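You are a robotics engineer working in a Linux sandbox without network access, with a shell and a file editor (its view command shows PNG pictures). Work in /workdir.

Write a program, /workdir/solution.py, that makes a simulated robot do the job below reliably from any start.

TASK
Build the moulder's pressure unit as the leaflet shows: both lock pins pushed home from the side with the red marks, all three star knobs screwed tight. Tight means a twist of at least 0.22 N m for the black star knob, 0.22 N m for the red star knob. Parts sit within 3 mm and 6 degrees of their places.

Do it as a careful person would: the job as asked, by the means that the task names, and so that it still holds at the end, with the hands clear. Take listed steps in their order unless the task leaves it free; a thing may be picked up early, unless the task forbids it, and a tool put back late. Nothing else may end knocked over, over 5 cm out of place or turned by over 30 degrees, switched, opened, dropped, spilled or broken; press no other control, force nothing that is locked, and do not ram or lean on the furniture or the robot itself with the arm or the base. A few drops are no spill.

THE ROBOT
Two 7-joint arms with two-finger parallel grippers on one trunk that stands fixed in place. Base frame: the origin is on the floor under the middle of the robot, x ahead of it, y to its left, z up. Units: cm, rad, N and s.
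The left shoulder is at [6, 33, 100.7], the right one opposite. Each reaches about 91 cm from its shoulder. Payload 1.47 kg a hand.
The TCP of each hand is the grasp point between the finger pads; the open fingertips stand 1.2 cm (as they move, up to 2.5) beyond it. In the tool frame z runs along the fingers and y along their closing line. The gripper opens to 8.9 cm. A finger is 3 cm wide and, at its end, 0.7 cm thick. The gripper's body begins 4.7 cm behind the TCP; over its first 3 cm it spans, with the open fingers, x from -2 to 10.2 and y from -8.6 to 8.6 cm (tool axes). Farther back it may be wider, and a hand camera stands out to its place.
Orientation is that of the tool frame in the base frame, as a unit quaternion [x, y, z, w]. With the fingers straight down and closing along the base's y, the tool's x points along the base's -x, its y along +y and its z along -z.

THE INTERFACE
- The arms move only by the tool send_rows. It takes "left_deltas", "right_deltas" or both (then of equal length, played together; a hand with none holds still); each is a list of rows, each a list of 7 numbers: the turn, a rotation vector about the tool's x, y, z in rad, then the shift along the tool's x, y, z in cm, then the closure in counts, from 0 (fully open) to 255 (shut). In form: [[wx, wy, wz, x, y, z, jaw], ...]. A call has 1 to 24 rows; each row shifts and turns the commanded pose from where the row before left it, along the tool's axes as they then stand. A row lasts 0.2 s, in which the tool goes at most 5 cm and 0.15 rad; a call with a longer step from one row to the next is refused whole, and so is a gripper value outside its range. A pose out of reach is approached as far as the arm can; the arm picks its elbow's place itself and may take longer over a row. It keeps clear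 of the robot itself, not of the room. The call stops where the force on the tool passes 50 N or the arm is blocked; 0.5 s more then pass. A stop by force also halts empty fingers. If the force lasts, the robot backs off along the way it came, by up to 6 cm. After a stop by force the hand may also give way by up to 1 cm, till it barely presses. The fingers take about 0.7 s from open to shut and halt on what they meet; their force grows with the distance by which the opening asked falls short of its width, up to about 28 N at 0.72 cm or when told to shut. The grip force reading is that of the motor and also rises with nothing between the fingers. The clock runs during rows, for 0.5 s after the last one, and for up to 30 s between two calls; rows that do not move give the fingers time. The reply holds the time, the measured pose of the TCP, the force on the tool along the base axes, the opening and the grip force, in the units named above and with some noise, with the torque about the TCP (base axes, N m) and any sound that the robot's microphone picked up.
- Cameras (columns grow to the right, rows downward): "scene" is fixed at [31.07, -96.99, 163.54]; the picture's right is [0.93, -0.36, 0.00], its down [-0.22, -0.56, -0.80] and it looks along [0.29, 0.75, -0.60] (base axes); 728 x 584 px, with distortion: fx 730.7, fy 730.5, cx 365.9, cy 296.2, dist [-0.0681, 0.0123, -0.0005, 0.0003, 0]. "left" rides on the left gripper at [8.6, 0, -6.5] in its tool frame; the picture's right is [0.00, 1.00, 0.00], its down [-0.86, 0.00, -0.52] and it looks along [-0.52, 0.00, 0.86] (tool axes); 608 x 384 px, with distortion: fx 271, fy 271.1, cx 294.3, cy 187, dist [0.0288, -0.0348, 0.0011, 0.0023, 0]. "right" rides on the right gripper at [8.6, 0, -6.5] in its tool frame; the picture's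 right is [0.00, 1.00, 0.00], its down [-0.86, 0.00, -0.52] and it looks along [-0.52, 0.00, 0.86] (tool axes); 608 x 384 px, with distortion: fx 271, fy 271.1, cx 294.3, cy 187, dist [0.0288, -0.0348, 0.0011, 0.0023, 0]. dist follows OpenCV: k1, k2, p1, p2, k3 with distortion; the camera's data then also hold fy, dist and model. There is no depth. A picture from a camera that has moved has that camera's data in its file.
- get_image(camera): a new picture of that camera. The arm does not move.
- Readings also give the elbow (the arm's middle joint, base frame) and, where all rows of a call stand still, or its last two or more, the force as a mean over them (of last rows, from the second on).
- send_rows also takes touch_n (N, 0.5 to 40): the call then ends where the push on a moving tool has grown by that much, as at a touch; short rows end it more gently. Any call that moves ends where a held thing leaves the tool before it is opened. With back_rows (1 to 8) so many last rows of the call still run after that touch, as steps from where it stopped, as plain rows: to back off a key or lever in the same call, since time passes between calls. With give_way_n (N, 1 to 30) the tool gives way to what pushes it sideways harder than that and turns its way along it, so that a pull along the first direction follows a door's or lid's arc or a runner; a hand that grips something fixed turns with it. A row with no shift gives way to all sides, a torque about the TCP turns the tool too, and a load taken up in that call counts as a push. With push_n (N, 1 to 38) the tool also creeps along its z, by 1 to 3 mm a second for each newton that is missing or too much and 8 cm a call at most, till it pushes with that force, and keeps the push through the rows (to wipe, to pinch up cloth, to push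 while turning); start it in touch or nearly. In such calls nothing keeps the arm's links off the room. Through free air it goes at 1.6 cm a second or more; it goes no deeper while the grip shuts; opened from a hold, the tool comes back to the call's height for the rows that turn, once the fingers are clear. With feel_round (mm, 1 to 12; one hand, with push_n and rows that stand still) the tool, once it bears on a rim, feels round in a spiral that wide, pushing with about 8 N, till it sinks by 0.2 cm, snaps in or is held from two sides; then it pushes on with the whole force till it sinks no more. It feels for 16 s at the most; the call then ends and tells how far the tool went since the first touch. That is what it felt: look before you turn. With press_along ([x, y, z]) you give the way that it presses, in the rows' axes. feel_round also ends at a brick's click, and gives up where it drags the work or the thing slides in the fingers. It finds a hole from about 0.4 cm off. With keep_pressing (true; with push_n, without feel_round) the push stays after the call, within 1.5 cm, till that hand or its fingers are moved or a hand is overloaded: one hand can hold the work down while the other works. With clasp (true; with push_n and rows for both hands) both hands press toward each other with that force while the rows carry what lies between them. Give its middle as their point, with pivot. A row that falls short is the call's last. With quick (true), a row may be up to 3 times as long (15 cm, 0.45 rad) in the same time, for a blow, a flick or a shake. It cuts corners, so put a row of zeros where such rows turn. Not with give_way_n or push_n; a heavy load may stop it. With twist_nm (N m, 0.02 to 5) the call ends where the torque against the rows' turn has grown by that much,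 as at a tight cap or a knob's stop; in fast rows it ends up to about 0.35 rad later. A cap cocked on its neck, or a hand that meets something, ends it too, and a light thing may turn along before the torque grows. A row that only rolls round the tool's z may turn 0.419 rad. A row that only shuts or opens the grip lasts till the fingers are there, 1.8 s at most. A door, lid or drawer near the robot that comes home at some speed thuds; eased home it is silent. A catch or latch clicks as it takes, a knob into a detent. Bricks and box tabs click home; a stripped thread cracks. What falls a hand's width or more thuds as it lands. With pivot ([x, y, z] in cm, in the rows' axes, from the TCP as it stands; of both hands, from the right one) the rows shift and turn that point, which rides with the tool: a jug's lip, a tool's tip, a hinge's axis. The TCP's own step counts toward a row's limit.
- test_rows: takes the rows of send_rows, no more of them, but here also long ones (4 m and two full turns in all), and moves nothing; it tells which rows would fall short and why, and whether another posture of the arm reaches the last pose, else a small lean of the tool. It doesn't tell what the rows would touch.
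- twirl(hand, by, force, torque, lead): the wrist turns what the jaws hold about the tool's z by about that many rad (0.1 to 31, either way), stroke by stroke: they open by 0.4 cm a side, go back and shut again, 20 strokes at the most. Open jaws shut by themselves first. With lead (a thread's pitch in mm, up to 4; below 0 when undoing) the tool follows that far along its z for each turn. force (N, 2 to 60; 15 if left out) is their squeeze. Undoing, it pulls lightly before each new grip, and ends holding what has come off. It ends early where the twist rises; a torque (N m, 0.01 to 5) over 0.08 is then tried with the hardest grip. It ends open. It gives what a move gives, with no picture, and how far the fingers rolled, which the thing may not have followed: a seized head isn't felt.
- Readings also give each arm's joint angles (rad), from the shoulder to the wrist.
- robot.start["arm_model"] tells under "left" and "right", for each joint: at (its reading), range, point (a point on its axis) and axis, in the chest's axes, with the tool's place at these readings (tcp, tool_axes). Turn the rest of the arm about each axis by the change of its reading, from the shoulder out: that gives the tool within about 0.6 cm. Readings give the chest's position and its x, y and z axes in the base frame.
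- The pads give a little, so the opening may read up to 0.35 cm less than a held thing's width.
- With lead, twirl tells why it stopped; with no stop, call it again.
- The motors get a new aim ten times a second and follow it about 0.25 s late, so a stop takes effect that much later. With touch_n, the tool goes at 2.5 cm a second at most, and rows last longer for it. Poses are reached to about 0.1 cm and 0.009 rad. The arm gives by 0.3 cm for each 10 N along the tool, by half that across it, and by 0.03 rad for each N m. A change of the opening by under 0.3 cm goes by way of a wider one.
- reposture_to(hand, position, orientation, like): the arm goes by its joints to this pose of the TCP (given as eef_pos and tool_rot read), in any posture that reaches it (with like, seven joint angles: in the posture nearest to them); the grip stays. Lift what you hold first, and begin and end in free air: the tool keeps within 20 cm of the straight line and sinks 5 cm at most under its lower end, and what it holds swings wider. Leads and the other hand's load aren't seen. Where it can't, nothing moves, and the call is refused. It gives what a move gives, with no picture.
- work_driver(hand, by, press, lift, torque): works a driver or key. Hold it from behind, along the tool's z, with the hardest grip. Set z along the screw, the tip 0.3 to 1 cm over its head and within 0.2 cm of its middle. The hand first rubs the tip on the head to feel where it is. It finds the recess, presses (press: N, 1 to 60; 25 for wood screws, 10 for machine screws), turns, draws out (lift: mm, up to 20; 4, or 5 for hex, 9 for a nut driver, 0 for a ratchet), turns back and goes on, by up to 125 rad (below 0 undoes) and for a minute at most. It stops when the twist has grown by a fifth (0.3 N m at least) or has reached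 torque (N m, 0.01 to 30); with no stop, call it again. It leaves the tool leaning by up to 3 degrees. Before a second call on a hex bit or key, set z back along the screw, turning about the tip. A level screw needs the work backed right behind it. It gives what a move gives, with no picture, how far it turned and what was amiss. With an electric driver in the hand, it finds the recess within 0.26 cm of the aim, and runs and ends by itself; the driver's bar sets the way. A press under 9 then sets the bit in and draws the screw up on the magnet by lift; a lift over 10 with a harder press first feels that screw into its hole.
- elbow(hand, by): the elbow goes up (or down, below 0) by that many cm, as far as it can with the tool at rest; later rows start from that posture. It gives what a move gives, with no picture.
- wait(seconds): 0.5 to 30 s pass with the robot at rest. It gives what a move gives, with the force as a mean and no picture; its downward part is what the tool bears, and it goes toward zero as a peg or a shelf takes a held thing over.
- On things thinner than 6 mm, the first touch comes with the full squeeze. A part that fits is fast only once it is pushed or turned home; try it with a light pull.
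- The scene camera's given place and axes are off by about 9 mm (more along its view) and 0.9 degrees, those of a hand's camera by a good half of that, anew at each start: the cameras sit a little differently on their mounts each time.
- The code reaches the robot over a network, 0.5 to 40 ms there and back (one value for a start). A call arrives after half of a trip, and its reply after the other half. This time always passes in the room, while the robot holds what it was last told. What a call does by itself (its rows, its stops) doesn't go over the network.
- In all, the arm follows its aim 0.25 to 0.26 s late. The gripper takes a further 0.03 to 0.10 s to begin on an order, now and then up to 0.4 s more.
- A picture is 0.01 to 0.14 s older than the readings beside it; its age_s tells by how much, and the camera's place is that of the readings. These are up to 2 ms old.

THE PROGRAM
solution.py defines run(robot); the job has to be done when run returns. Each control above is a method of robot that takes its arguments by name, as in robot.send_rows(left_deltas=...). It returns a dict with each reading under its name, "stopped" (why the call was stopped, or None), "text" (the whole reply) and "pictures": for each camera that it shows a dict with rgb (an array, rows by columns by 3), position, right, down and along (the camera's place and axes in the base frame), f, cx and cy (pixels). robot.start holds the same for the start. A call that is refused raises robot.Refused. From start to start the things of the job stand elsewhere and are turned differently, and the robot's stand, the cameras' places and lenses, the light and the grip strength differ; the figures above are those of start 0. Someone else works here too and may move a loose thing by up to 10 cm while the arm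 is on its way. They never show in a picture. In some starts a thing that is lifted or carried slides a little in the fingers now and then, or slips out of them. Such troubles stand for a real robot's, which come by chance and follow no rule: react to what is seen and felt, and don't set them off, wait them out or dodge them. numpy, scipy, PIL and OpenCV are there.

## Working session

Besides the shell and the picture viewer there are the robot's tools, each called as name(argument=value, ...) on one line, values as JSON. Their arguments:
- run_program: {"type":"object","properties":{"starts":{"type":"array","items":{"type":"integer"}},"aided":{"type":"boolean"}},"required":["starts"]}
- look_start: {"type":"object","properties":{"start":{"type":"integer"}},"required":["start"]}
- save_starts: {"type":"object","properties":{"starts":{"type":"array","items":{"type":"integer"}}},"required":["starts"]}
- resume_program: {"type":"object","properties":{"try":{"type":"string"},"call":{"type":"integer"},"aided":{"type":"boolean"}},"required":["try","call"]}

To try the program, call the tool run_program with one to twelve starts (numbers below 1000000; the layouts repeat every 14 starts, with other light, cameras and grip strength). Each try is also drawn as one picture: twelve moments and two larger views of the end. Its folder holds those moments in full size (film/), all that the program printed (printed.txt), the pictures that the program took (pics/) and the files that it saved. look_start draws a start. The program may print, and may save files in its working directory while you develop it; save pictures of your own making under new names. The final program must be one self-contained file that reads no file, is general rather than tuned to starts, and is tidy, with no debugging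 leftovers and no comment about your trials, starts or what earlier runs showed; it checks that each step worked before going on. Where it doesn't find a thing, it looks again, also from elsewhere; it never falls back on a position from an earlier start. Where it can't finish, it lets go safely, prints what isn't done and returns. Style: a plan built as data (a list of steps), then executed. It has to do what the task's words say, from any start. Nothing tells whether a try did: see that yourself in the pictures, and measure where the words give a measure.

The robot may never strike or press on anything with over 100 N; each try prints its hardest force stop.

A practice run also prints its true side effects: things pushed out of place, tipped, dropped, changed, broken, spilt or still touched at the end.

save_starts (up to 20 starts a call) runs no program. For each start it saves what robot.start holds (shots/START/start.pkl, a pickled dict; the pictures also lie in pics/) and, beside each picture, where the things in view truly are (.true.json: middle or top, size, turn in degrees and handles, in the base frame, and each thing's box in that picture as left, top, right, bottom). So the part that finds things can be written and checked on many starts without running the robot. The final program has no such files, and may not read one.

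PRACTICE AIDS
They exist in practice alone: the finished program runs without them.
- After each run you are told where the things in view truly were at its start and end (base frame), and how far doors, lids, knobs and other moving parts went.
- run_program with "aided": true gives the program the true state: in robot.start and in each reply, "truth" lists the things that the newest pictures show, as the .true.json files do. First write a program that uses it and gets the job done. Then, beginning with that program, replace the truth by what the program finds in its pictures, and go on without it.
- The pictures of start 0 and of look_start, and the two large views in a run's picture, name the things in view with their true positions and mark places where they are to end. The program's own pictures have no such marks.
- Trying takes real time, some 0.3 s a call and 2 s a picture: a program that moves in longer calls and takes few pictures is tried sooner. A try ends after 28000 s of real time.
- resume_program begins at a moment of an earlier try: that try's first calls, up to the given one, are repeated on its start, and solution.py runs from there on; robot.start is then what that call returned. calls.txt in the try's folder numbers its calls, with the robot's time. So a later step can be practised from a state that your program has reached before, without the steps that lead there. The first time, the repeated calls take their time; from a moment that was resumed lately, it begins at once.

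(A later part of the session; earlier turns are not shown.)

```bash
cd /workdir && cat src/d_arm.py
```

```text
# ---------------------------------------------------------------- arms

FULL_OPENING = 8.9
SHUT = 255


class Trouble(Exception):
    """A step did not go as meant."""


def tip_reach(opening):
    """How far the fingertips stand beyond the TCP."""
    return np.sqrt(5.5 ** 2 - (np.minimum(opening, FULL_OPENING) / 2 - 0.9) ** 2) - 3.0


def jaw_for(opening):
    return float(np.interp(opening, [0, 0.57, 1.18, 2.61, 4.67, 6.78, FULL_OPENING], [SHUT, 240, 220, 180, 120, 60, 0]))


def finger_shape(opening):
    """The fingers and their links, in the tool's frame."""
    s, tip, half = Shape(), tip_reach(opening), opening / 2
    knee_y, knee_z = np.interp(opening, [0, FULL_OPENING], [6.1, 8.7]), np.interp(opening, [0, FULL_OPENING], [-4.9, -7.8])
    spans = [(3.0, half, half + 0.75, tip), (3.0, half, half + 1.6, tip - 1.7)]
    for share in (0.33, 0.66, 1.0):
        spans.append((3.6, half, half + 1.6 + share * (knee_y - half - 1.6), tip - 3.6 + share * (knee_z - tip + 4.6)))
    for (width, inner, outer, end), side in itertools.product(spans, (-1, 1)):
        s.solid((width, outer - inner), end - 3.5, end, (0, side * (inner + outer) / 2))
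    return s


def housing_shape():
    """The gripper's body with its camera, and the wrist, in the tool's frame."""
    s = Shape().solid((4.0, 10.2), -7.7, -4.7).solid((7.4, 10.2), -11, -7.7).solid((2.3, 3.8), -13.6, -9.4, (-4.55, 0))
    s.solid((3.9, 6.0), -10, -4.7, (8.45, 0)).solid((4.0, 3.0), -13, -8.5, (5.5, 0))
    return s.solid((9, 9), -24, -11, is_round=True).solid((13, 13), -36, -24, is_round=True)


def leaning(position, towards, tilt):
    """A tool pose with the camera towards a heading and the fingers leaning that way from straight down."""
    a = np.radians(tilt)
    return frame(position, np.sin(a) * heading(towards) - np.cos(a) * Z, heading(towards - 90))


class Link:
    """The robot together with its latest readings."""

    def __init__(self, robot):
        self.robot = robot
        self.readings = dict(robot.start)

    def call(self, control, **arguments):
        try:
            reply = getattr(self.robot, control)(**arguments)
        except self.robot.Refused as refusal:
            raise Trouble(f"{control} was refused: {refusal}") from refusal
        self.readings.update(reply)
        return reply


class Arm:
    def __init__(self, link, side):
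        self.link, self.side = link, side
        self.sign = 1 if side == "left" else -1
        model, chest = link.readings["arm_model"][side], np.array(link.readings["chest position"])
        self.zero = np.array(model["at"])
        self.low, self.high = (np.array(model["range"]) + [0.12, -0.12]).T
        self.low[3] = 0.55
        self.points, self.axes = np.array(model["point"]) + chest, unit(model["axis"])
        self.home = pose(np.array(model["tcp"]) + chest, Rotation.from_matrix(np.array(model["tool_axes"]).T).as_matrix())
        self.shoulder = self.points[0]
        self.span = np.linalg.norm(self.forward(self.low)[1][0, 5] - self.shoulder)
        wrist = apply(inverse(self.home), self.points[5])
        self.wrist_aside, self.wrist_back = np.hypot(*wrist[:2]), -wrist[2]
        self.aim = self.tool
        self.jaw = jaw_for(self.opening)
        self.camera = Body(None, CAMERA, self)
        self.board_colours = []
        self.held, self.held_width = None, 0.0
        self.rest = leaning((42, 44 * self.sign, 104), 0, 10)

    def reading(self, name):
        return np.array(self.link.readings[f"{self.side}_{name}"], float)

    @property
    def tool(self):
        return pose(self.reading("eef_pos"), Rotation.from_quat(self.reading("tool_rot")).as_matrix())

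    @property
    def opening(self):
        return float(self.reading("opening"))

    @property
    def joints(self):
        return self.reading("joint angles")

    def pose_in(self, view=None):
        return view.tool if view is not None and view.arm is self else self.tool

    def bearing(self, position):
        return np.degrees(np.arctan2(position[1] - self.shoulder[1], position[0] - self.shoulder[0]))

    def spare_reach(self, tools):
        """How much farther the arm could stretch at each tool pose."""
        x, y, z = np.einsum("nij,ni->jn", tools[:, :3, :3], self.shoulder - tools[:, :3, 3])
        return self.span - np.hypot(np.hypot(x, y) - self.wrist_aside, z + self.wrist_back)

    def forward(self, joints):
        """Tool poses, and the points and axes of the joints, for rows of joint angles."""
        change = np.atleast_2d(joints) - self.zero
        T = np.tile(np.eye(4), (len(change), 1, 1))
        points, axes = np.empty((2, len(change), 7, 3))
        for j, (point, axis) in enumerate(zip(self.points, self.axes)):
            points[:, j], axes[:, j] = T[:, :3, :3] @ point + T[:, :3, 3], T[:, :3, :3] @ axis
            K, angle = skew(axis), change[:, j, None, None]
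            T[:, :3, :3] = T[:, :3, :3] @ (np.eye(3) + np.sin(angle) * K + (1 - np.cos(angle)) * K @ K)
            T[:, :3, 3] = points[:, j] - T[:, :3, :3] @ point
        return T @ self.home, points, axes

    def elbow_up(self, tools):
        """Rough joint angles for tool poses."""
        wrist = tools[:, :3, 3] - 12 * tools[:, :3, 2] - self.shoulder
        joints = np.tile([0, 0.4, 0, 1.4, 0, 1.3, 0], (len(tools), 1))
        joints[:, 0] = np.arctan2(wrist[:, 1], wrist[:, 0]) * self.axes[0, 2]
        T, _, axes = self.forward(joints)
        swing = unit(np.cross(tools[:, :3, 2], T[:, :3, 2])) * np.radians(angle_between(tools[:, :3, 2], T[:, :3, 2]))[:, None]
        wanted = Rotation.from_rotvec(swing).apply(tools[:, :3, 0])
        joints[:, 6] = np.arctan2((np.cross(T[:, :3, 0], wanted) * axes[:, 6]).sum(1), (T[:, :3, 0] * wanted).sum(1))
        return joints

    def solve(self, tools, like=None):
        """Joint angles for tool poses, like the given ones or with the elbow up; and whether each pose is reached."""
        tools = np.reshape(tools, (-1, 4, 4))
        joints = self.elbow_up(tools) if like is None else np.tile(like, (len(tools), 1))
        miss, busy = np.zeros(len(tools)), np.arange(len(tools))
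        for _ in range(30):
            joints = np.clip(joints, self.low, self.high)
            T, points, axes = self.forward(joints[busy])
            error = np.hstack([20 * rotation_vector(tools[busy, :3, :3] @ T[:, :3, :3].transpose(0, 2, 1)),
                               tools[busy, :3, 3] - T[:, :3, 3]])
            J = np.concatenate([20 * axes, np.cross(axes, T[:, None, :3, 3] - points)], 2)
            urge = (J @ error[..., None])[..., 0]
            J[((joints[busy] <= self.low) & (urge < 0)) | ((joints[busy] >= self.high) & (urge > 0))] = 0
            step = (J @ np.linalg.solve(J.transpose(0, 2, 1) @ J + 3 * np.eye(6), error[..., None]))[..., 0]
            joints[busy] += step / np.maximum(1, np.abs(step).max(1, keepdims=True) / 0.4)
            miss[busy] = np.linalg.norm(error, axis=1)
            busy = busy[miss[busy] > 0.02]
            if not len(busy):
                break
        return np.clip(joints, self.low, self.high), miss < 0.05

    def send(self, steps, **options):
        """Play rows made of these steps; returns why the robot stopped early, or None."""
        for first in range(0, len(steps), 24):
            batch = steps[first:first + 24]
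            reply = self.link.call("send_rows", **{f"{self.side}_deltas": [[*map(float, step), self.jaw] for step in batch]}, **options)
            for step in batch:
                self.aim = self.aim @ nudge(step)
            if reply["stopped"] or gap(self.aim, self.tool)[0] > 1.5:
                self.aim = self.tool
                return reply["stopped"] or "the hand fell short"
        return None

    def follow(self, *targets, pace=3.0, **options):
        """Go along straight lines through the targets, by pace cm a row."""
        steps, here = [], self.aim
        for target in targets:
            distance, angle = gap(here, target)
            count = int(max(1, np.ceil(distance / pace), np.ceil(angle / 7.5)))
            way = [blend(here, target, k / count) for k in range(count + 1)]
            steps += [step_of(inverse(a) @ b) for a, b in zip(way, way[1:])]
            here = target
        return self.send(steps, **options)

    def move(self, *targets, **options):
        stopped = self.follow(*targets, **options)
        if stopped:
            raise Trouble(f"the {self.side} hand was stopped: {stopped}")

    def creep(self, *targets, pace=0.5, touch=6.0):
        """Go gently through the targets, making up for the joints' lag; returns whether the hand met something."""
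        lag = self.aim @ inverse(self.tool)
        return self.follow(*[lag @ target for target in targets], pace=pace, touch_n=touch) is not None

    def roll(self, angle, pace, advance=0.0, **options):
        """Turn about the tool's z and advance along it; returns why the robot stopped early, or None."""
        count = int(np.ceil(abs(angle) / pace))
        return self.send([np.array([0, 0, angle, 0, 0, advance]) / count] * count, **options)

    def roll_back(self, target):
        """Go to a pose that differs from the present one by less than a turn backward about the tool's z."""
        angle = (np.radians(yaw_of(inverse(self.aim) @ target)) - 0.3) % (2 * np.pi) - 2 * np.pi + 0.3
        self.roll(angle, 0.4)
        self.move(target)

    def twist(self):
        """The torque about the vertical on the hand at rest."""
        self.link.call("wait", seconds=0.5)
        return self.reading("moment")[2]

    def swing(self, target, joints):
        """Go by the joints to the target, in the given posture; by rows along the same path if that is refused."""
        try:
            reply = self.link.call("reposture_to", hand=self.side, position=target[:3, 3].tolist(), like=joints.tolist(),
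                                   orientation=Rotation.from_matrix(target[:3, :3]).as_quat().tolist())
        except Trouble:
            return self.move(*self.forward(np.linspace(self.joints, joints, 13)[1:-1])[0], target)
        self.aim = self.tool if reply["stopped"] else target
        if reply["stopped"] or gap(self.tool, target)[0] > 1.5:
            raise Trouble(f"the {self.side} arm did not get through: {reply['stopped']}")

    def set_opening(self, opening):
        if self.jaw != jaw_for(opening):
            self.jaw = jaw_for(opening)
            self.send([np.zeros(6)])

    def look(self):
        self.link.call("wait", seconds=0.5)
        return View(self.link.call("get_image", camera=self.side)["pictures"][self.side], self)
```

```bash
cd /workdir && export OMP_NUM_THREADS=1 OPENBLAS_NUM_THREADS=1 && cat tmp/show.py tmp/zoom.py tmp/rp.py && python tmp/show.py 019_start44 22 23 24 26
```

```text
exec(open('/workdir/tmp/rp.py').read())
P=pics(sys.argv[1]); ims=[]
for n in sys.argv[2:]:
    raw=n.endswith('r'); nxt=n.endswith('n'); n=int(n.rstrip('rn')); j,v=at(P[n],P[n+1]['state'] if nxt else None)
    im=cv2.resize(np.clip(v.image,0,255).astype(np.uint8)[...,::-1],None,fx=1.5,fy=1.5,interpolation=cv2.INTER_CUBIC); s=1.5
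    if not raw:
      for b in j.scene.bodies:
        for u in v.edges(b,j.scene.bodies)[1]: cv2.circle(im,tuple(np.round(((u+.5)*s-.5)*16).astype(int)),12,(0,255,255),-1,cv2.LINE_AA,4)
    cv2.putText(im,f'#{n}',(5,20),0,0.7,(255,255,255),2); ims.append(im)
sheet(ims,min(2,len(ims)))
exec(open('/workdir/tmp/rp.py').read())
def crop(j,v,bodies,centre,half=(75,95),s=3,label=''):
    c=v.project(np.array([centre]))[0][0]; x0,y0=np.round(c-half).astype(int)
    M=np.array([[s,0,-(x0-.5)*s-.5],[0,s,-(y0-.5)*s-.5]],float)
    im=cv2.warpAffine(np.clip(v.image*1.25,0,255).astype(np.uint8)[...,::-1],M,(2*half[0]*s,2*half[1]*s),flags=cv2.INTER_CUBIC)
    for b in bodies:
        for u in v.edges(b,j.scene.bodies)[1]: cv2.circle(im,tuple(np.round((M@np.r_[u,1])*16).astype(int)),14,(0,255,255),-1,cv2.LINE_AA,4)
    cv2.putText(im,label,(5,20),0,0.6,(255,255,255),2); return im
if __name__=='__main__':
    ims=[]
    for a in sys.argv[1:]:
        run,n=a.split(':'); P=pics(run); n=int(n)
        for st in (P[n]['state'],P[n+1]['state']):
            j,v=at(P[n]); arm=v.arm; part=arm.held
            if st is not P[n]['state']:
                j.scene.track_unit(v); j.scene.track_held(v,part)
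            ims.append(crop(j,v,[part],apply(part.pose_in(v),part.kind.shape.middle),label=a))
    sheet(ims,4)
import os,sys
exec(open('/workdir/tmp/dev.py').read())
KINDS={k.name:k for k in NAMES.values()}
src=open('/workdir/tmp/devwrap.py').read()
exec(src[src.index('def restore'):src.index('def wrap')])
def pics(run):
    out=[]
    with open(f'/workdir/runs/{run}/pics.pkl','rb') as f:
        while True:
            try: out.append(pickle.load(f))
            except EOFError: return out
def at(p,state=None):
    """job as it was when picture p was taken, and the view"""
    j=Job(FakeRobot()); link=j.arms[0].link; link.readings.update(p['readings']); restore(j,state or p['state'])
    return j,view_of(j,p)
def view_of(j,p):
    q=dict(p); q['rgb']=cv2.imdecode(p['rgb'],1); arm=[a for a in j.arms if a.side==p['cam']][0]
    keep=dict(arm.link.readings); arm.link.readings.update(p['readings']); v=View(q,arm); v.p=q; arm.link.readings.update(keep); return v
```

```bash
cd /workdir && cat src/f_scene.py
```

```text
# ---------------------------------------------------------------- the things on the table

WORKSPACE = np.array([[48.0, 100.0], [-52.0, 72.0]])
TABLE_ROUND_BOARD = np.array([[-19.6, 28.0], [-55.0, 55.0]])
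LIKELY, CREDIBLE, SURE = 0.3, 0.45, 0.62

# How far a part may be from its seat: turns (degrees) about and shifts (cm) along its own axes.
PLAY = {BED: ([0, 0, 0.3], [0.1, 0.1, 0.05]), PLATE: ([0, 0, 0.4], [0.06, 0.15, 0.02]), BAR: ([0, 0, 0.2], [0.05, 0.05, 0.02]),
        UPRIGHT: ([0.2, 0.2, 0.5], [0.03, 0.03, 0]), PIN: ([0, 0, 0], [0.02, 0.02, 0.15]), GUIDE: ([0, 0, 0.2], [0.03, 0.03, 0])}


def ranks(merit, traits):
    """The rank by merit of each item among those with the same rounded traits."""
    groups = np.unique(np.rint(traits) + 0.0, axis=0, return_inverse=True)[1].ravel()
    order = np.lexsort((-merit, groups))
    return (np.arange(len(order)) - np.searchsorted(groups[order], groups[order]))[np.argsort(order)]


class Hunt:
    """A random search for the poses of a thing that best suit some views: lying in its usual ways, or (for a share
    of the tries) tumbled anyhow onto what is under it."""
    CELL = 0.4

    def __init__(self, scene, kind, sights, area, tumbled=0.6):
        self.kind, self.sights, self.tumbled, self.area = kind, sights, tumbled, area
        self.random, self.hull = np.random.default_rng(0), spread_out(kind.skin, 60)
        grid = np.stack(np.meshgrid(*[np.arange(*limits, self.CELL) for limits in area], indexing="ij"), -1)
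        spots = grid.reshape(-1, 2)
        layers = [[body for body in scene.bodies if body.pose_in()[2, 3] < top] for top in (BOARD_TOP + SHOULDER, np.inf)]
        self.grounds = np.array([scene.ground(spots, filter(None, [scene.board, *bodies])).reshape(grid.shape[:2]) for bodies in layers])
        self.grounds = ndimage.minimum_filter(self.grounds, (1, 2, 2))
        self.core = kind.shape.centres[0]
        seeds = np.column_stack([np.tile(spots, (4, 1)), np.tile(self.grounds.ravel(), 2)])
        seeds[:, 2] += np.repeat([0.2, 1.0], len(seeds) // 2) * self.random.uniform(0.3, 1 + 0.6 * min(kind.shape.radius, 5), len(seeds))
        odds = sights.mean(seeds, lambda view: view.likeness(kind.colour)) ** 3 * (scene.behind_board(seeds) < 3)
        self.seeds = seeds[odds > 0.03]
        self.odds = odds[odds > 0.03] * (0.02 + sights.mean(self.seeds, sights.clutter) * (kind.shape.halves[0, :2].min() < 2))

    def clearance(self, poses):
        """How high each pose is above the nearer of the two grounds: without the bar's storey, and with it."""
        points = apply_each(poses, self.hull)
        cells = np.clip(np.rint((points[..., :2] - self.area[:, 0]) / self.CELL).astype(int), 0, np.array(self.grounds.shape[1:]) - 1)
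        low, high = (points[..., 2] - self.grounds[:, cells[..., 0], cells[..., 1]]).min(2)
        return np.where(np.abs(high) < np.abs(low), high, low)

    def sown(self, count):
        """Random poses on the ground at spots of the right colour, and which of them may tumble."""
        free = self.random.random(count) < self.tumbled
        lays = np.array([rest[0][:3, :3] for rest in self.kind.rests])[self.random.integers(len(self.kind.rests), size=count)]
        leans = self.random.normal(size=(count, 3)) * (free * self.random.choice([0.1, 0.4, 1.5], count))[:, None]
        poses = np.tile(np.eye(4), (count, 1, 1))
        poses[:, :3, :3] = rotation(np.outer(self.random.uniform(0, 2 * np.pi, count), Z)) @ rotation(leans) @ lays
        poses[:, :3, 3] = self.random.choice(self.seeds, count, p=self.odds / self.odds.sum()) - poses[:, :3, :3] @ self.core
        poses[:, 2, 3] -= self.clearance(poses)
        return poses, free

    def varied(self, poses, free, size):
        """The poses, each shifted and turned a little at random, and a few turned end for end."""
        steps = size * self.random.normal(size=(len(poses), 6)) * (self.random.random((len(poses), 6)) < 0.6)
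        steps[~free] *= [0, 0, 1, 1, 1, 0]
        middles, poses = poses[:, :3] @ np.r_[self.core, 1], poses.copy()
        poses[:, :3, :3] = rotation(1.3 * steps[:, :3] / self.kind.shape.radius) @ poses[:, :3, :3]
        poses[free & (self.random.random(len(poses)) < 0.1), :3, 1:3] *= -1
        poses[:, :3, 3] = middles + steps[:, 3:] - poses[:, :3, :3] @ self.core
        clearance = self.clearance(poses)
        poses[:, 2, 3] += np.where(free, clearance.clip(-0.15, 0.4), 0) - clearance
        return poses

    def leads(self):
        """Spot by spot, the best poses found."""
        if not len(self.seeds):
            return
        poses, free = self.sown(40000)
        keep = np.argsort(-self.sights.colours(self.kind, poses, 8, 4))[:8000]
        poses, free = poses[keep], free[keep]
        for blur, count, size in ((4, 300, 0.5), (4, 150, 0.4), (3, 100, 0.3), (2, 60, 0.2), (1.5, 40, 0.12), (1, 40, 0)):
            poses = self.kind.righted(poses)
            merit = self.sights.colours(self.kind, poses) * (0.1 + self.sights.edges(self.kind, poses, blur)) * np.where(free, 0.92, 1)
            spots = poses[:, :3] @ np.r_[self.core, 1]
            merit *= ((spots[:, :2] > self.area[:, 0]) & (spots[:, :2] < self.area[:, 1])).all(1)
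            keep = np.flatnonzero(ranks(merit, np.column_stack([spots / 1.5, 1.4 * poses[:, :3, 2], free])) == 0)
            keep = keep[np.argsort(-merit[keep] / (1 + 6 * ranks(merit[keep], spots[keep, :2] / 8) / count))[:count]]
            poses, free, merit = poses[keep], free[keep], merit[keep]
            if size:
                brood = np.tile(np.arange(len(poses)), 3000 // count)
                poses, free = np.vstack([poses, self.varied(poses[brood], free[brood], size)]), np.r_[free, free[brood]]
        while len(poses):
            here = np.linalg.norm((poses - poses[0])[:, :2] @ np.r_[self.core, 1], axis=1) < 1 + 0.5 * self.kind.shape.radius
            good = here & (merit >= 0.7 * merit[0])
            yield [*poses[good & ~free][:2], *poses[good & free][:4]]
            poses, free, merit = poses[~here], free[~here], merit[~here]


class Scene:
    """Where everything is believed to be."""

    def __init__(self):
        self.board = None
        self.bodies = []

    def one(self, kind):
        return self.board if kind is BOARD else next(body for body in self.bodies if body.kind is kind)

    def loose(self, kind):
        return [body for body in self.bodies if body.kind is kind and body.parent is None]

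    def locate(self, seat):
        """The pose in which a part is let go at a seat, and the way into it, in the room."""
        host = self.one(seat.host).pose_in()
        return host @ seat.let_go, host[:3, :3] @ seat.way

    def distance(self, points, skip=None):
        """How far points are from the table and what is on it; exact up to a few centimetres."""
        flat = points.reshape(-1, 3)
        nearest = flat[:, 2] - TABLE_TOP
        low = np.flatnonzero(nearest < 19)
        for body in filter(None, [self.board, *self.bodies]):
            if body is not skip and not isinstance(body.parent, Arm):
                shape, local = body.kind.shape, apply(inverse(body.pose_in()), flat[low])
                near = ((local > shape.low - 5) & (local < shape.high + 5)).all(1)
                nearest[low[near]] = np.minimum(nearest[low[near]], shape.distance(local[near]))
        return nearest.reshape(points.shape[:-1])

    def behind_board(self, points):
        """How deep points are in the space where the leaflet leans."""
        x, y, z = np.moveaxis(points if self.board is None else apply(inverse(self.board.local), points), -1, 0)
        return np.zeros_like(x) if self.board is None else np.maximum(0, np.minimum(y - 17.5 - 0.47 * (z + 1), 28 - np.abs(x)))

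    def ground(self, spots, bodies=()):
        """The height of the table, the board or the bodies at each spot (x, y)."""
        points = np.column_stack([spots, np.full(len(spots), TABLE_TOP)])
        if self.board is None:
            return np.full(len(spots), BOARD_TOP)
        on_board = (np.abs(apply(inverse(self.board.local), points)[:, :2]) < BOARD.shape.high[:2]).all(1)
        heights = np.where(on_board, BOARD_TOP, TABLE_TOP)
        for body in bodies:
            T, shape = body.pose_in(), body.kind.shape
            eye = T[:3, 3] + 1000 * Z
            near, back = passing(shape, T, eye, unit(points - eye)), inverse(T)
            if len(near):
                entry = shape.entry(apply(back, eye), apply(back, points[near])).min(0)
                heights[near] = np.maximum(heights[near], eye[2] + entry * (TABLE_TOP - eye[2]))
        return heights

    def lies_flat(self, kind, T):
        """Whether a thing at a pose lies on something in one of its usual ways."""
        usual = np.array([rest[0] for rest in kind.rests] + list(kind.holders))
        lean = np.abs(np.arcsin(usual[:, 2, :3].clip(-1, 1)) - np.arcsin(T[2, :3].clip(-1, 1)))[:, 2 * kind.round:]
        return lean.max(1).min() < 0.03 and abs(self.distance(apply(T, kind.skin)).min()) < 0.18

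    def is_borne(self, kind, T):
        """Whether the weight of a thing at a pose is over the points at which it touches other things."""
        points = apply(T, kind.skin)
        distances = self.distance(points)
        touching = points[distances < 0.4, :2].astype(np.float32)
        return abs(distances.min()) < 0.4 and cv2.pointPolygonTest(cv2.convexHull(touching), points.mean(0)[:2].tolist(), True) > -0.6

    def best_of(self, kind, starts, sights):
        """The body that fits the views best from any of these poses, and its rating."""
        closest = closest_views(sights.views, apply(starts[0], kind.shape.middle))

        def fitted(start, flat, count=2, jump=5 + int(kind.shape.radius), reaches=(3,)):
            body, (lean, rise) = Body(kind, start), (0.5, 0.06) if flat else (5, 0.5)
            slack = body.slack([lean, lean, 6], [0.4, 0.4, rise], pose(apply(start, kind.shape.middle)))
            fit(closest[:count], [body], {body: slack}, self.bodies, (jump,), reaches)
            support, shown = edge_support(closest[:count], [body], self.bodies)
            odds = (1 if flat else 0.92) * (1 if self.is_borne(kind, body.local) else 0.7) * shown / (shown + 6)
            return odds * support * np.sqrt(sights.colours(kind, body.local[None])[0]), body.local, flat

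        rivals = [fitted(T @ turn(Z, spin), self.lies_flat(kind, T)) for T in starts for spin in kind.spins]
        _, T, flat = max(rivals, key=FIRST)
        rivals += [fitted(T @ pose(slide), flat) for slide in kind.slides]
        finalists = sorted(rivals, key=FIRST)[-3:]
        rating, T, _ = max((fitted(T, flat, 4, 4, (3, 2, 1.5, 1.5)) for _, T, flat in finalists), key=FIRST)
        return Body(kind, T), rating

    def search(self, kind, views, expected=(), favour=0.15, near=None, rounds=3):
        """The likeliest thing of a kind in the views (and near a point), other than the known bodies; and its rating.
        The expected poses are tried first, and with some favour."""
        table = self.board.local[:2, 3:] + TABLE_ROUND_BOARD
        area = table if near is None else np.clip(near[:2, None] + np.array([-14, 14]), table[:, :1], table[:, 1:])
        sights, best = Sights(views, [self.board, *self.bodies]), (None, 0.0)

        def leads():
            for T in expected:
                yield [T], favour, [body for body in self.bodies if body.kind is kind]
            hunt = Hunt(self, kind, sights, area)
            for _ in range(rounds):
                for starts in itertools.islice(hunt.leads(), 4):
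                    yield starts, 0.0, self.bodies

        for starts, bonus, others in leads():
            body, rating = self.best_of(kind, starts, sights)
            if rating + bonus > best[1] and not any(overlap(body, other) for other in others):
                best = body, rating + bonus
            if best[1] > SURE:
                break
        return best

    def keep_up(self, views):
        """Follow the loose things that the views show; someone may have moved them."""
        for body in [body for body in self.bodies if body.parent is None]:
            riders = [other for other in self.bodies if other.rides_on(body)]
            fit(views, riders, {body: body.slack([0, 0, 0.5], [0.1, 0.1, 0.01])}, self.bodies, reaches=(3, 2))
            support, shown = edge_support(views, riders, self.bodies)
            if body.kind is not BED and shown > 30 and support < 0.25:
                self.bodies.remove(body)
                found, rating = self.search(body.kind, views, near=body.local[:3, 3], rounds=1)
                body.local = found.local if rating > CREDIBLE else body.local
                self.bodies.append(body)

    def find_board(self, views):
        spots = np.stack(np.meshgrid(*[np.arange(*limits, 0.5) for limits in WORKSPACE], [BOARD_TOP]), -1)[:, :, 0]
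        blue = Sights(views, ()).mean(spots.reshape(-1, 3), lambda view: view.likeness("blue"))
        blue = ndimage.binary_opening(blue.reshape(spots.shape[:2]) > 0.5, iterations=2)
        if blue.sum() < 2000:
            raise Trouble("the board is not in sight")
        centre, size, yaw = cv2.minAreaRect(spots[blue][:, :2].astype(np.float32))
        yaw = (yaw + 90 * (size[0] < size[1])) % 180 - 180
        self.board = Body(BOARD, shift(*centre, BOARD_TOP) @ turn(Z, yaw))
        fit(views, [self.board], {self.board: self.board.slack([0, 0, 2], [1, 1, 0])}, self.bodies, (12,), (5, 3, 2, 2))

    def find_pad(self, views):
        """Roughly where the bed's pad is."""
        starts = next(Hunt(self, PAD, Sights(views, ()), WORKSPACE, tumbled=0).leads(), None)
        if starts is None:
            raise Trouble("the bed is not in sight")
        return Body(PAD, starts[0])

    def calibrate(self, views, pad):
        """Find how the cameras sit on the hands, and the bed, from views of the bed."""
        views = [view for view in views if np.linalg.norm(view.camera[:3, 3] - pad.local[:3, 3]) < 42]

        def mounts():
            return {view.arm.camera: view.arm.camera.slack([0.7] * 3, [0.6] * 3) for view in views}

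        fit(views, [pad], {**mounts(), pad: pad.slack([0, 0, 3], [1, 1, 0])}, reaches=(20, 14, 8, 5, 3))
        beds = pad.local @ PAD.alike
        bed = Body(BED, beds[Sights(views, ()).colours(BED, beds).argmax()])
        fit(views, [bed], {**mounts(), bed: bed.slack([0, 0, 3], [1, 1, 0.02])}, reaches=(3, 2, 1.5, 1.5, 1.5))
        if min(edge_support([view for view in views if view.arm.camera is camera], [bed], ())[0] for camera in mounts()) < 0.45:
            raise Trouble("the views of the bed do not agree")
        return bed

    def add_parts(self, views):
        for kind in PARTS:
            for number in range(kind.count):
                body, rating = self.search(kind, views, [self.board.local @ T for T in kind.holders[number:number + 1]])
                if rating > CREDIBLE:
                    self.bodies.append(body)

    def unit(self):
        return [body for body in self.bodies if body.rides_on(self.one(BED))]

    def track_unit(self, view, cm=0.3, degrees=1.0):
        """Fit the bed and the parts on it to a view; returns how well the view bears them out."""
        bed, members = self.one(BED), self.unit()
        fit([view], members, {bed: bed.slack([0, 0, degrees], [cm, cm, 0.02])}, self.bodies, (int(20 * cm), 4), (2,))
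        slacks = {body: body.slack(*PLAY[body.kind], body.pose_in()) for body in members if body.kind in PLAY}
        fit([view], members, slacks, self.bodies, reaches=(2, 1.5, 1.5))
        return edge_support([view], members, self.bodies)[0]

    def find_unit(self, views):
        """Find the bed, with the parts on it, round where it was."""
        bed, steps = self.one(BED), np.arange(-12, 12.1, 0.6)
        top, before = next((body for body in self.unit() if body.kind is PLATE), Body(PAD, FLAT)), bed.local
        poses = np.array([shift(x, y) for x, y in itertools.product(steps, steps)])[:, None] @ before
        poses = (poses @ np.array([turn(Z, yaw) for yaw in range(-24, 25, 4)])).reshape(-1, 4, 4)
        sights = Sights(views, [body for body in self.bodies if not body.rides_on(bed)])
        bed.local = poses[sights.colours(top.kind, poses @ top.local).argmax()]
        for view in views:
            self.track_unit(view, 0.8, 3.0)
        if edge_support(views, self.unit(), self.bodies)[0] < 0.45:
            bed.local = before
            raise Trouble("the unit is nowhere to be seen")

    def showing(self, part, eye):
        """The share of a part that other things leave to be seen from a point."""
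        points = apply(part.pose_in(), part.kind.skin)
        hidden = np.zeros(len(points), bool)
        for body in self.bodies:
            if body is not part:
                back = inverse(body.pose_in())
                hidden |= body.kind.shape.hides(apply(back, eye), apply(back, points))
        return 1 - hidden.mean()

    def track(self, view, part, about, trials, sights=None):
        """Fit a part to a view, from each of some (start, degrees, cm, handicap) with that slack about a frame;
        returns how well the view bears out the best of them."""
        found = []
        for (start, degrees, cm, handicap), spin in itertools.product(trials, part.kind.spins):
            part.local = start @ turn(Z, spin)
            slack = joined(part.slack(degrees, cm, about), part.slack([0, 0, 8 * part.kind.round], [0, 0, 0], part.pose_in()))
            fit([view], [part], {part: slack}, self.bodies, (int(3 + 30 * max(cm)), 4), (3, 2, 1.5, 1.5))
            support = edge_support([view], [part], self.bodies)[0]
            if sights:
                support *= min(1, 0.3 + sights.colours(part.kind, part.pose_in()[None], least=1)[0])
            found.append((support - handicap, support, part.local))
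        _, support, part.local = max(found, key=FIRST)
        return support

    def track_held(self, view, part, doubtful=False):
        """Fit a part in the hand, where it was or where it may have slid or swung. A picture tells little of its
        distance."""
        sight = apply(part.pose_in(view), part.kind.shape.middle) - view.camera[:3, 3]
        pinch = shift(z=tip_reach(view.arm.opening) - 0.6)
        about, before = frame(apply(view.tool @ pinch, (0, 0, 0)), sight, view.tool[:3, 1]), part.local
        down = -view.tool[2, :3] * [1, 0, 1]
        trials = [(before, [0.7, 0.7, 0.7], [0.12, 0.06, 0.05], 0), (before, [4, 7, 4], [0.6, 0.1, 0.15], 0.08)]
        trials += [(moved(before, slide * down), [1, 2, 1], [0.15, 0.06, 0.1], 0.05) for slide in (0.3, 0.6)]
        support = self.track(view, part, about, trials)
        if doubtful or support < 0.45:
            along = before[:3, np.argmax(part.kind.shape.high)]
            slides = [0.8 * down, *np.outer(np.arange(-2, 3) * part.kind.shape.radius / 4, along)]
            starts = [moved(pinch @ turn(Y, swing) @ inverse(pinch) @ before, slide) for swing in range(-60, 61, 15) for slide in slides]
            trials = [(start, [3, 7, 3], [0.6, 0.1, 0.4], 0.12) for start in starts]
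            support = self.track(view, part, about, [(part.local, [0.3] * 3, [0.03] * 3, 0), *trials])
        return support

    def track_placed(self, view, part, seat):
        """Fit a part that has been let go: where it should be, nearby, or anywhere on the way into its seat."""
        trials = [(part.local, [1, 1, 1], [0.1, 0.1, 0.1], 0), (part.local, [5, 5, 3], [0.5, 0.5, 0.5], 0.08)]
        trials += [(part.kind.nearest_like(seat.drawn_out(out), part.local), [3, 3, 2], [0.2, 0.2, 0.2], 0.1)
                   for out in np.arange(0, seat.depth, 0.5)]
        sights = Sights([view], [body for body in self.bodies if body is not part])
        return self.track(view, part, pose(apply(part.pose_in(), part.kind.shape.middle)), trials, sights)


def overlap(a, b):
    """Whether two bodies are deep in each other."""
    return b.kind.shape.distance(apply(inverse(b.pose_in()) @ a.pose_in(), np.vstack([a.kind.skin, a.kind.shape.centres]))).min() < -0.23


def closest_views(views, point):
    """The views, with those that show a point first and the closest foremost."""
    def hidden(view):
        return not (view.project(point[None], 10)[2][0] and view.meet(point[None], ())[0] > 1)

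    return sorted(views, key=lambda view: (hidden(view), np.linalg.norm(view.camera[:3, 3] - point)))
```

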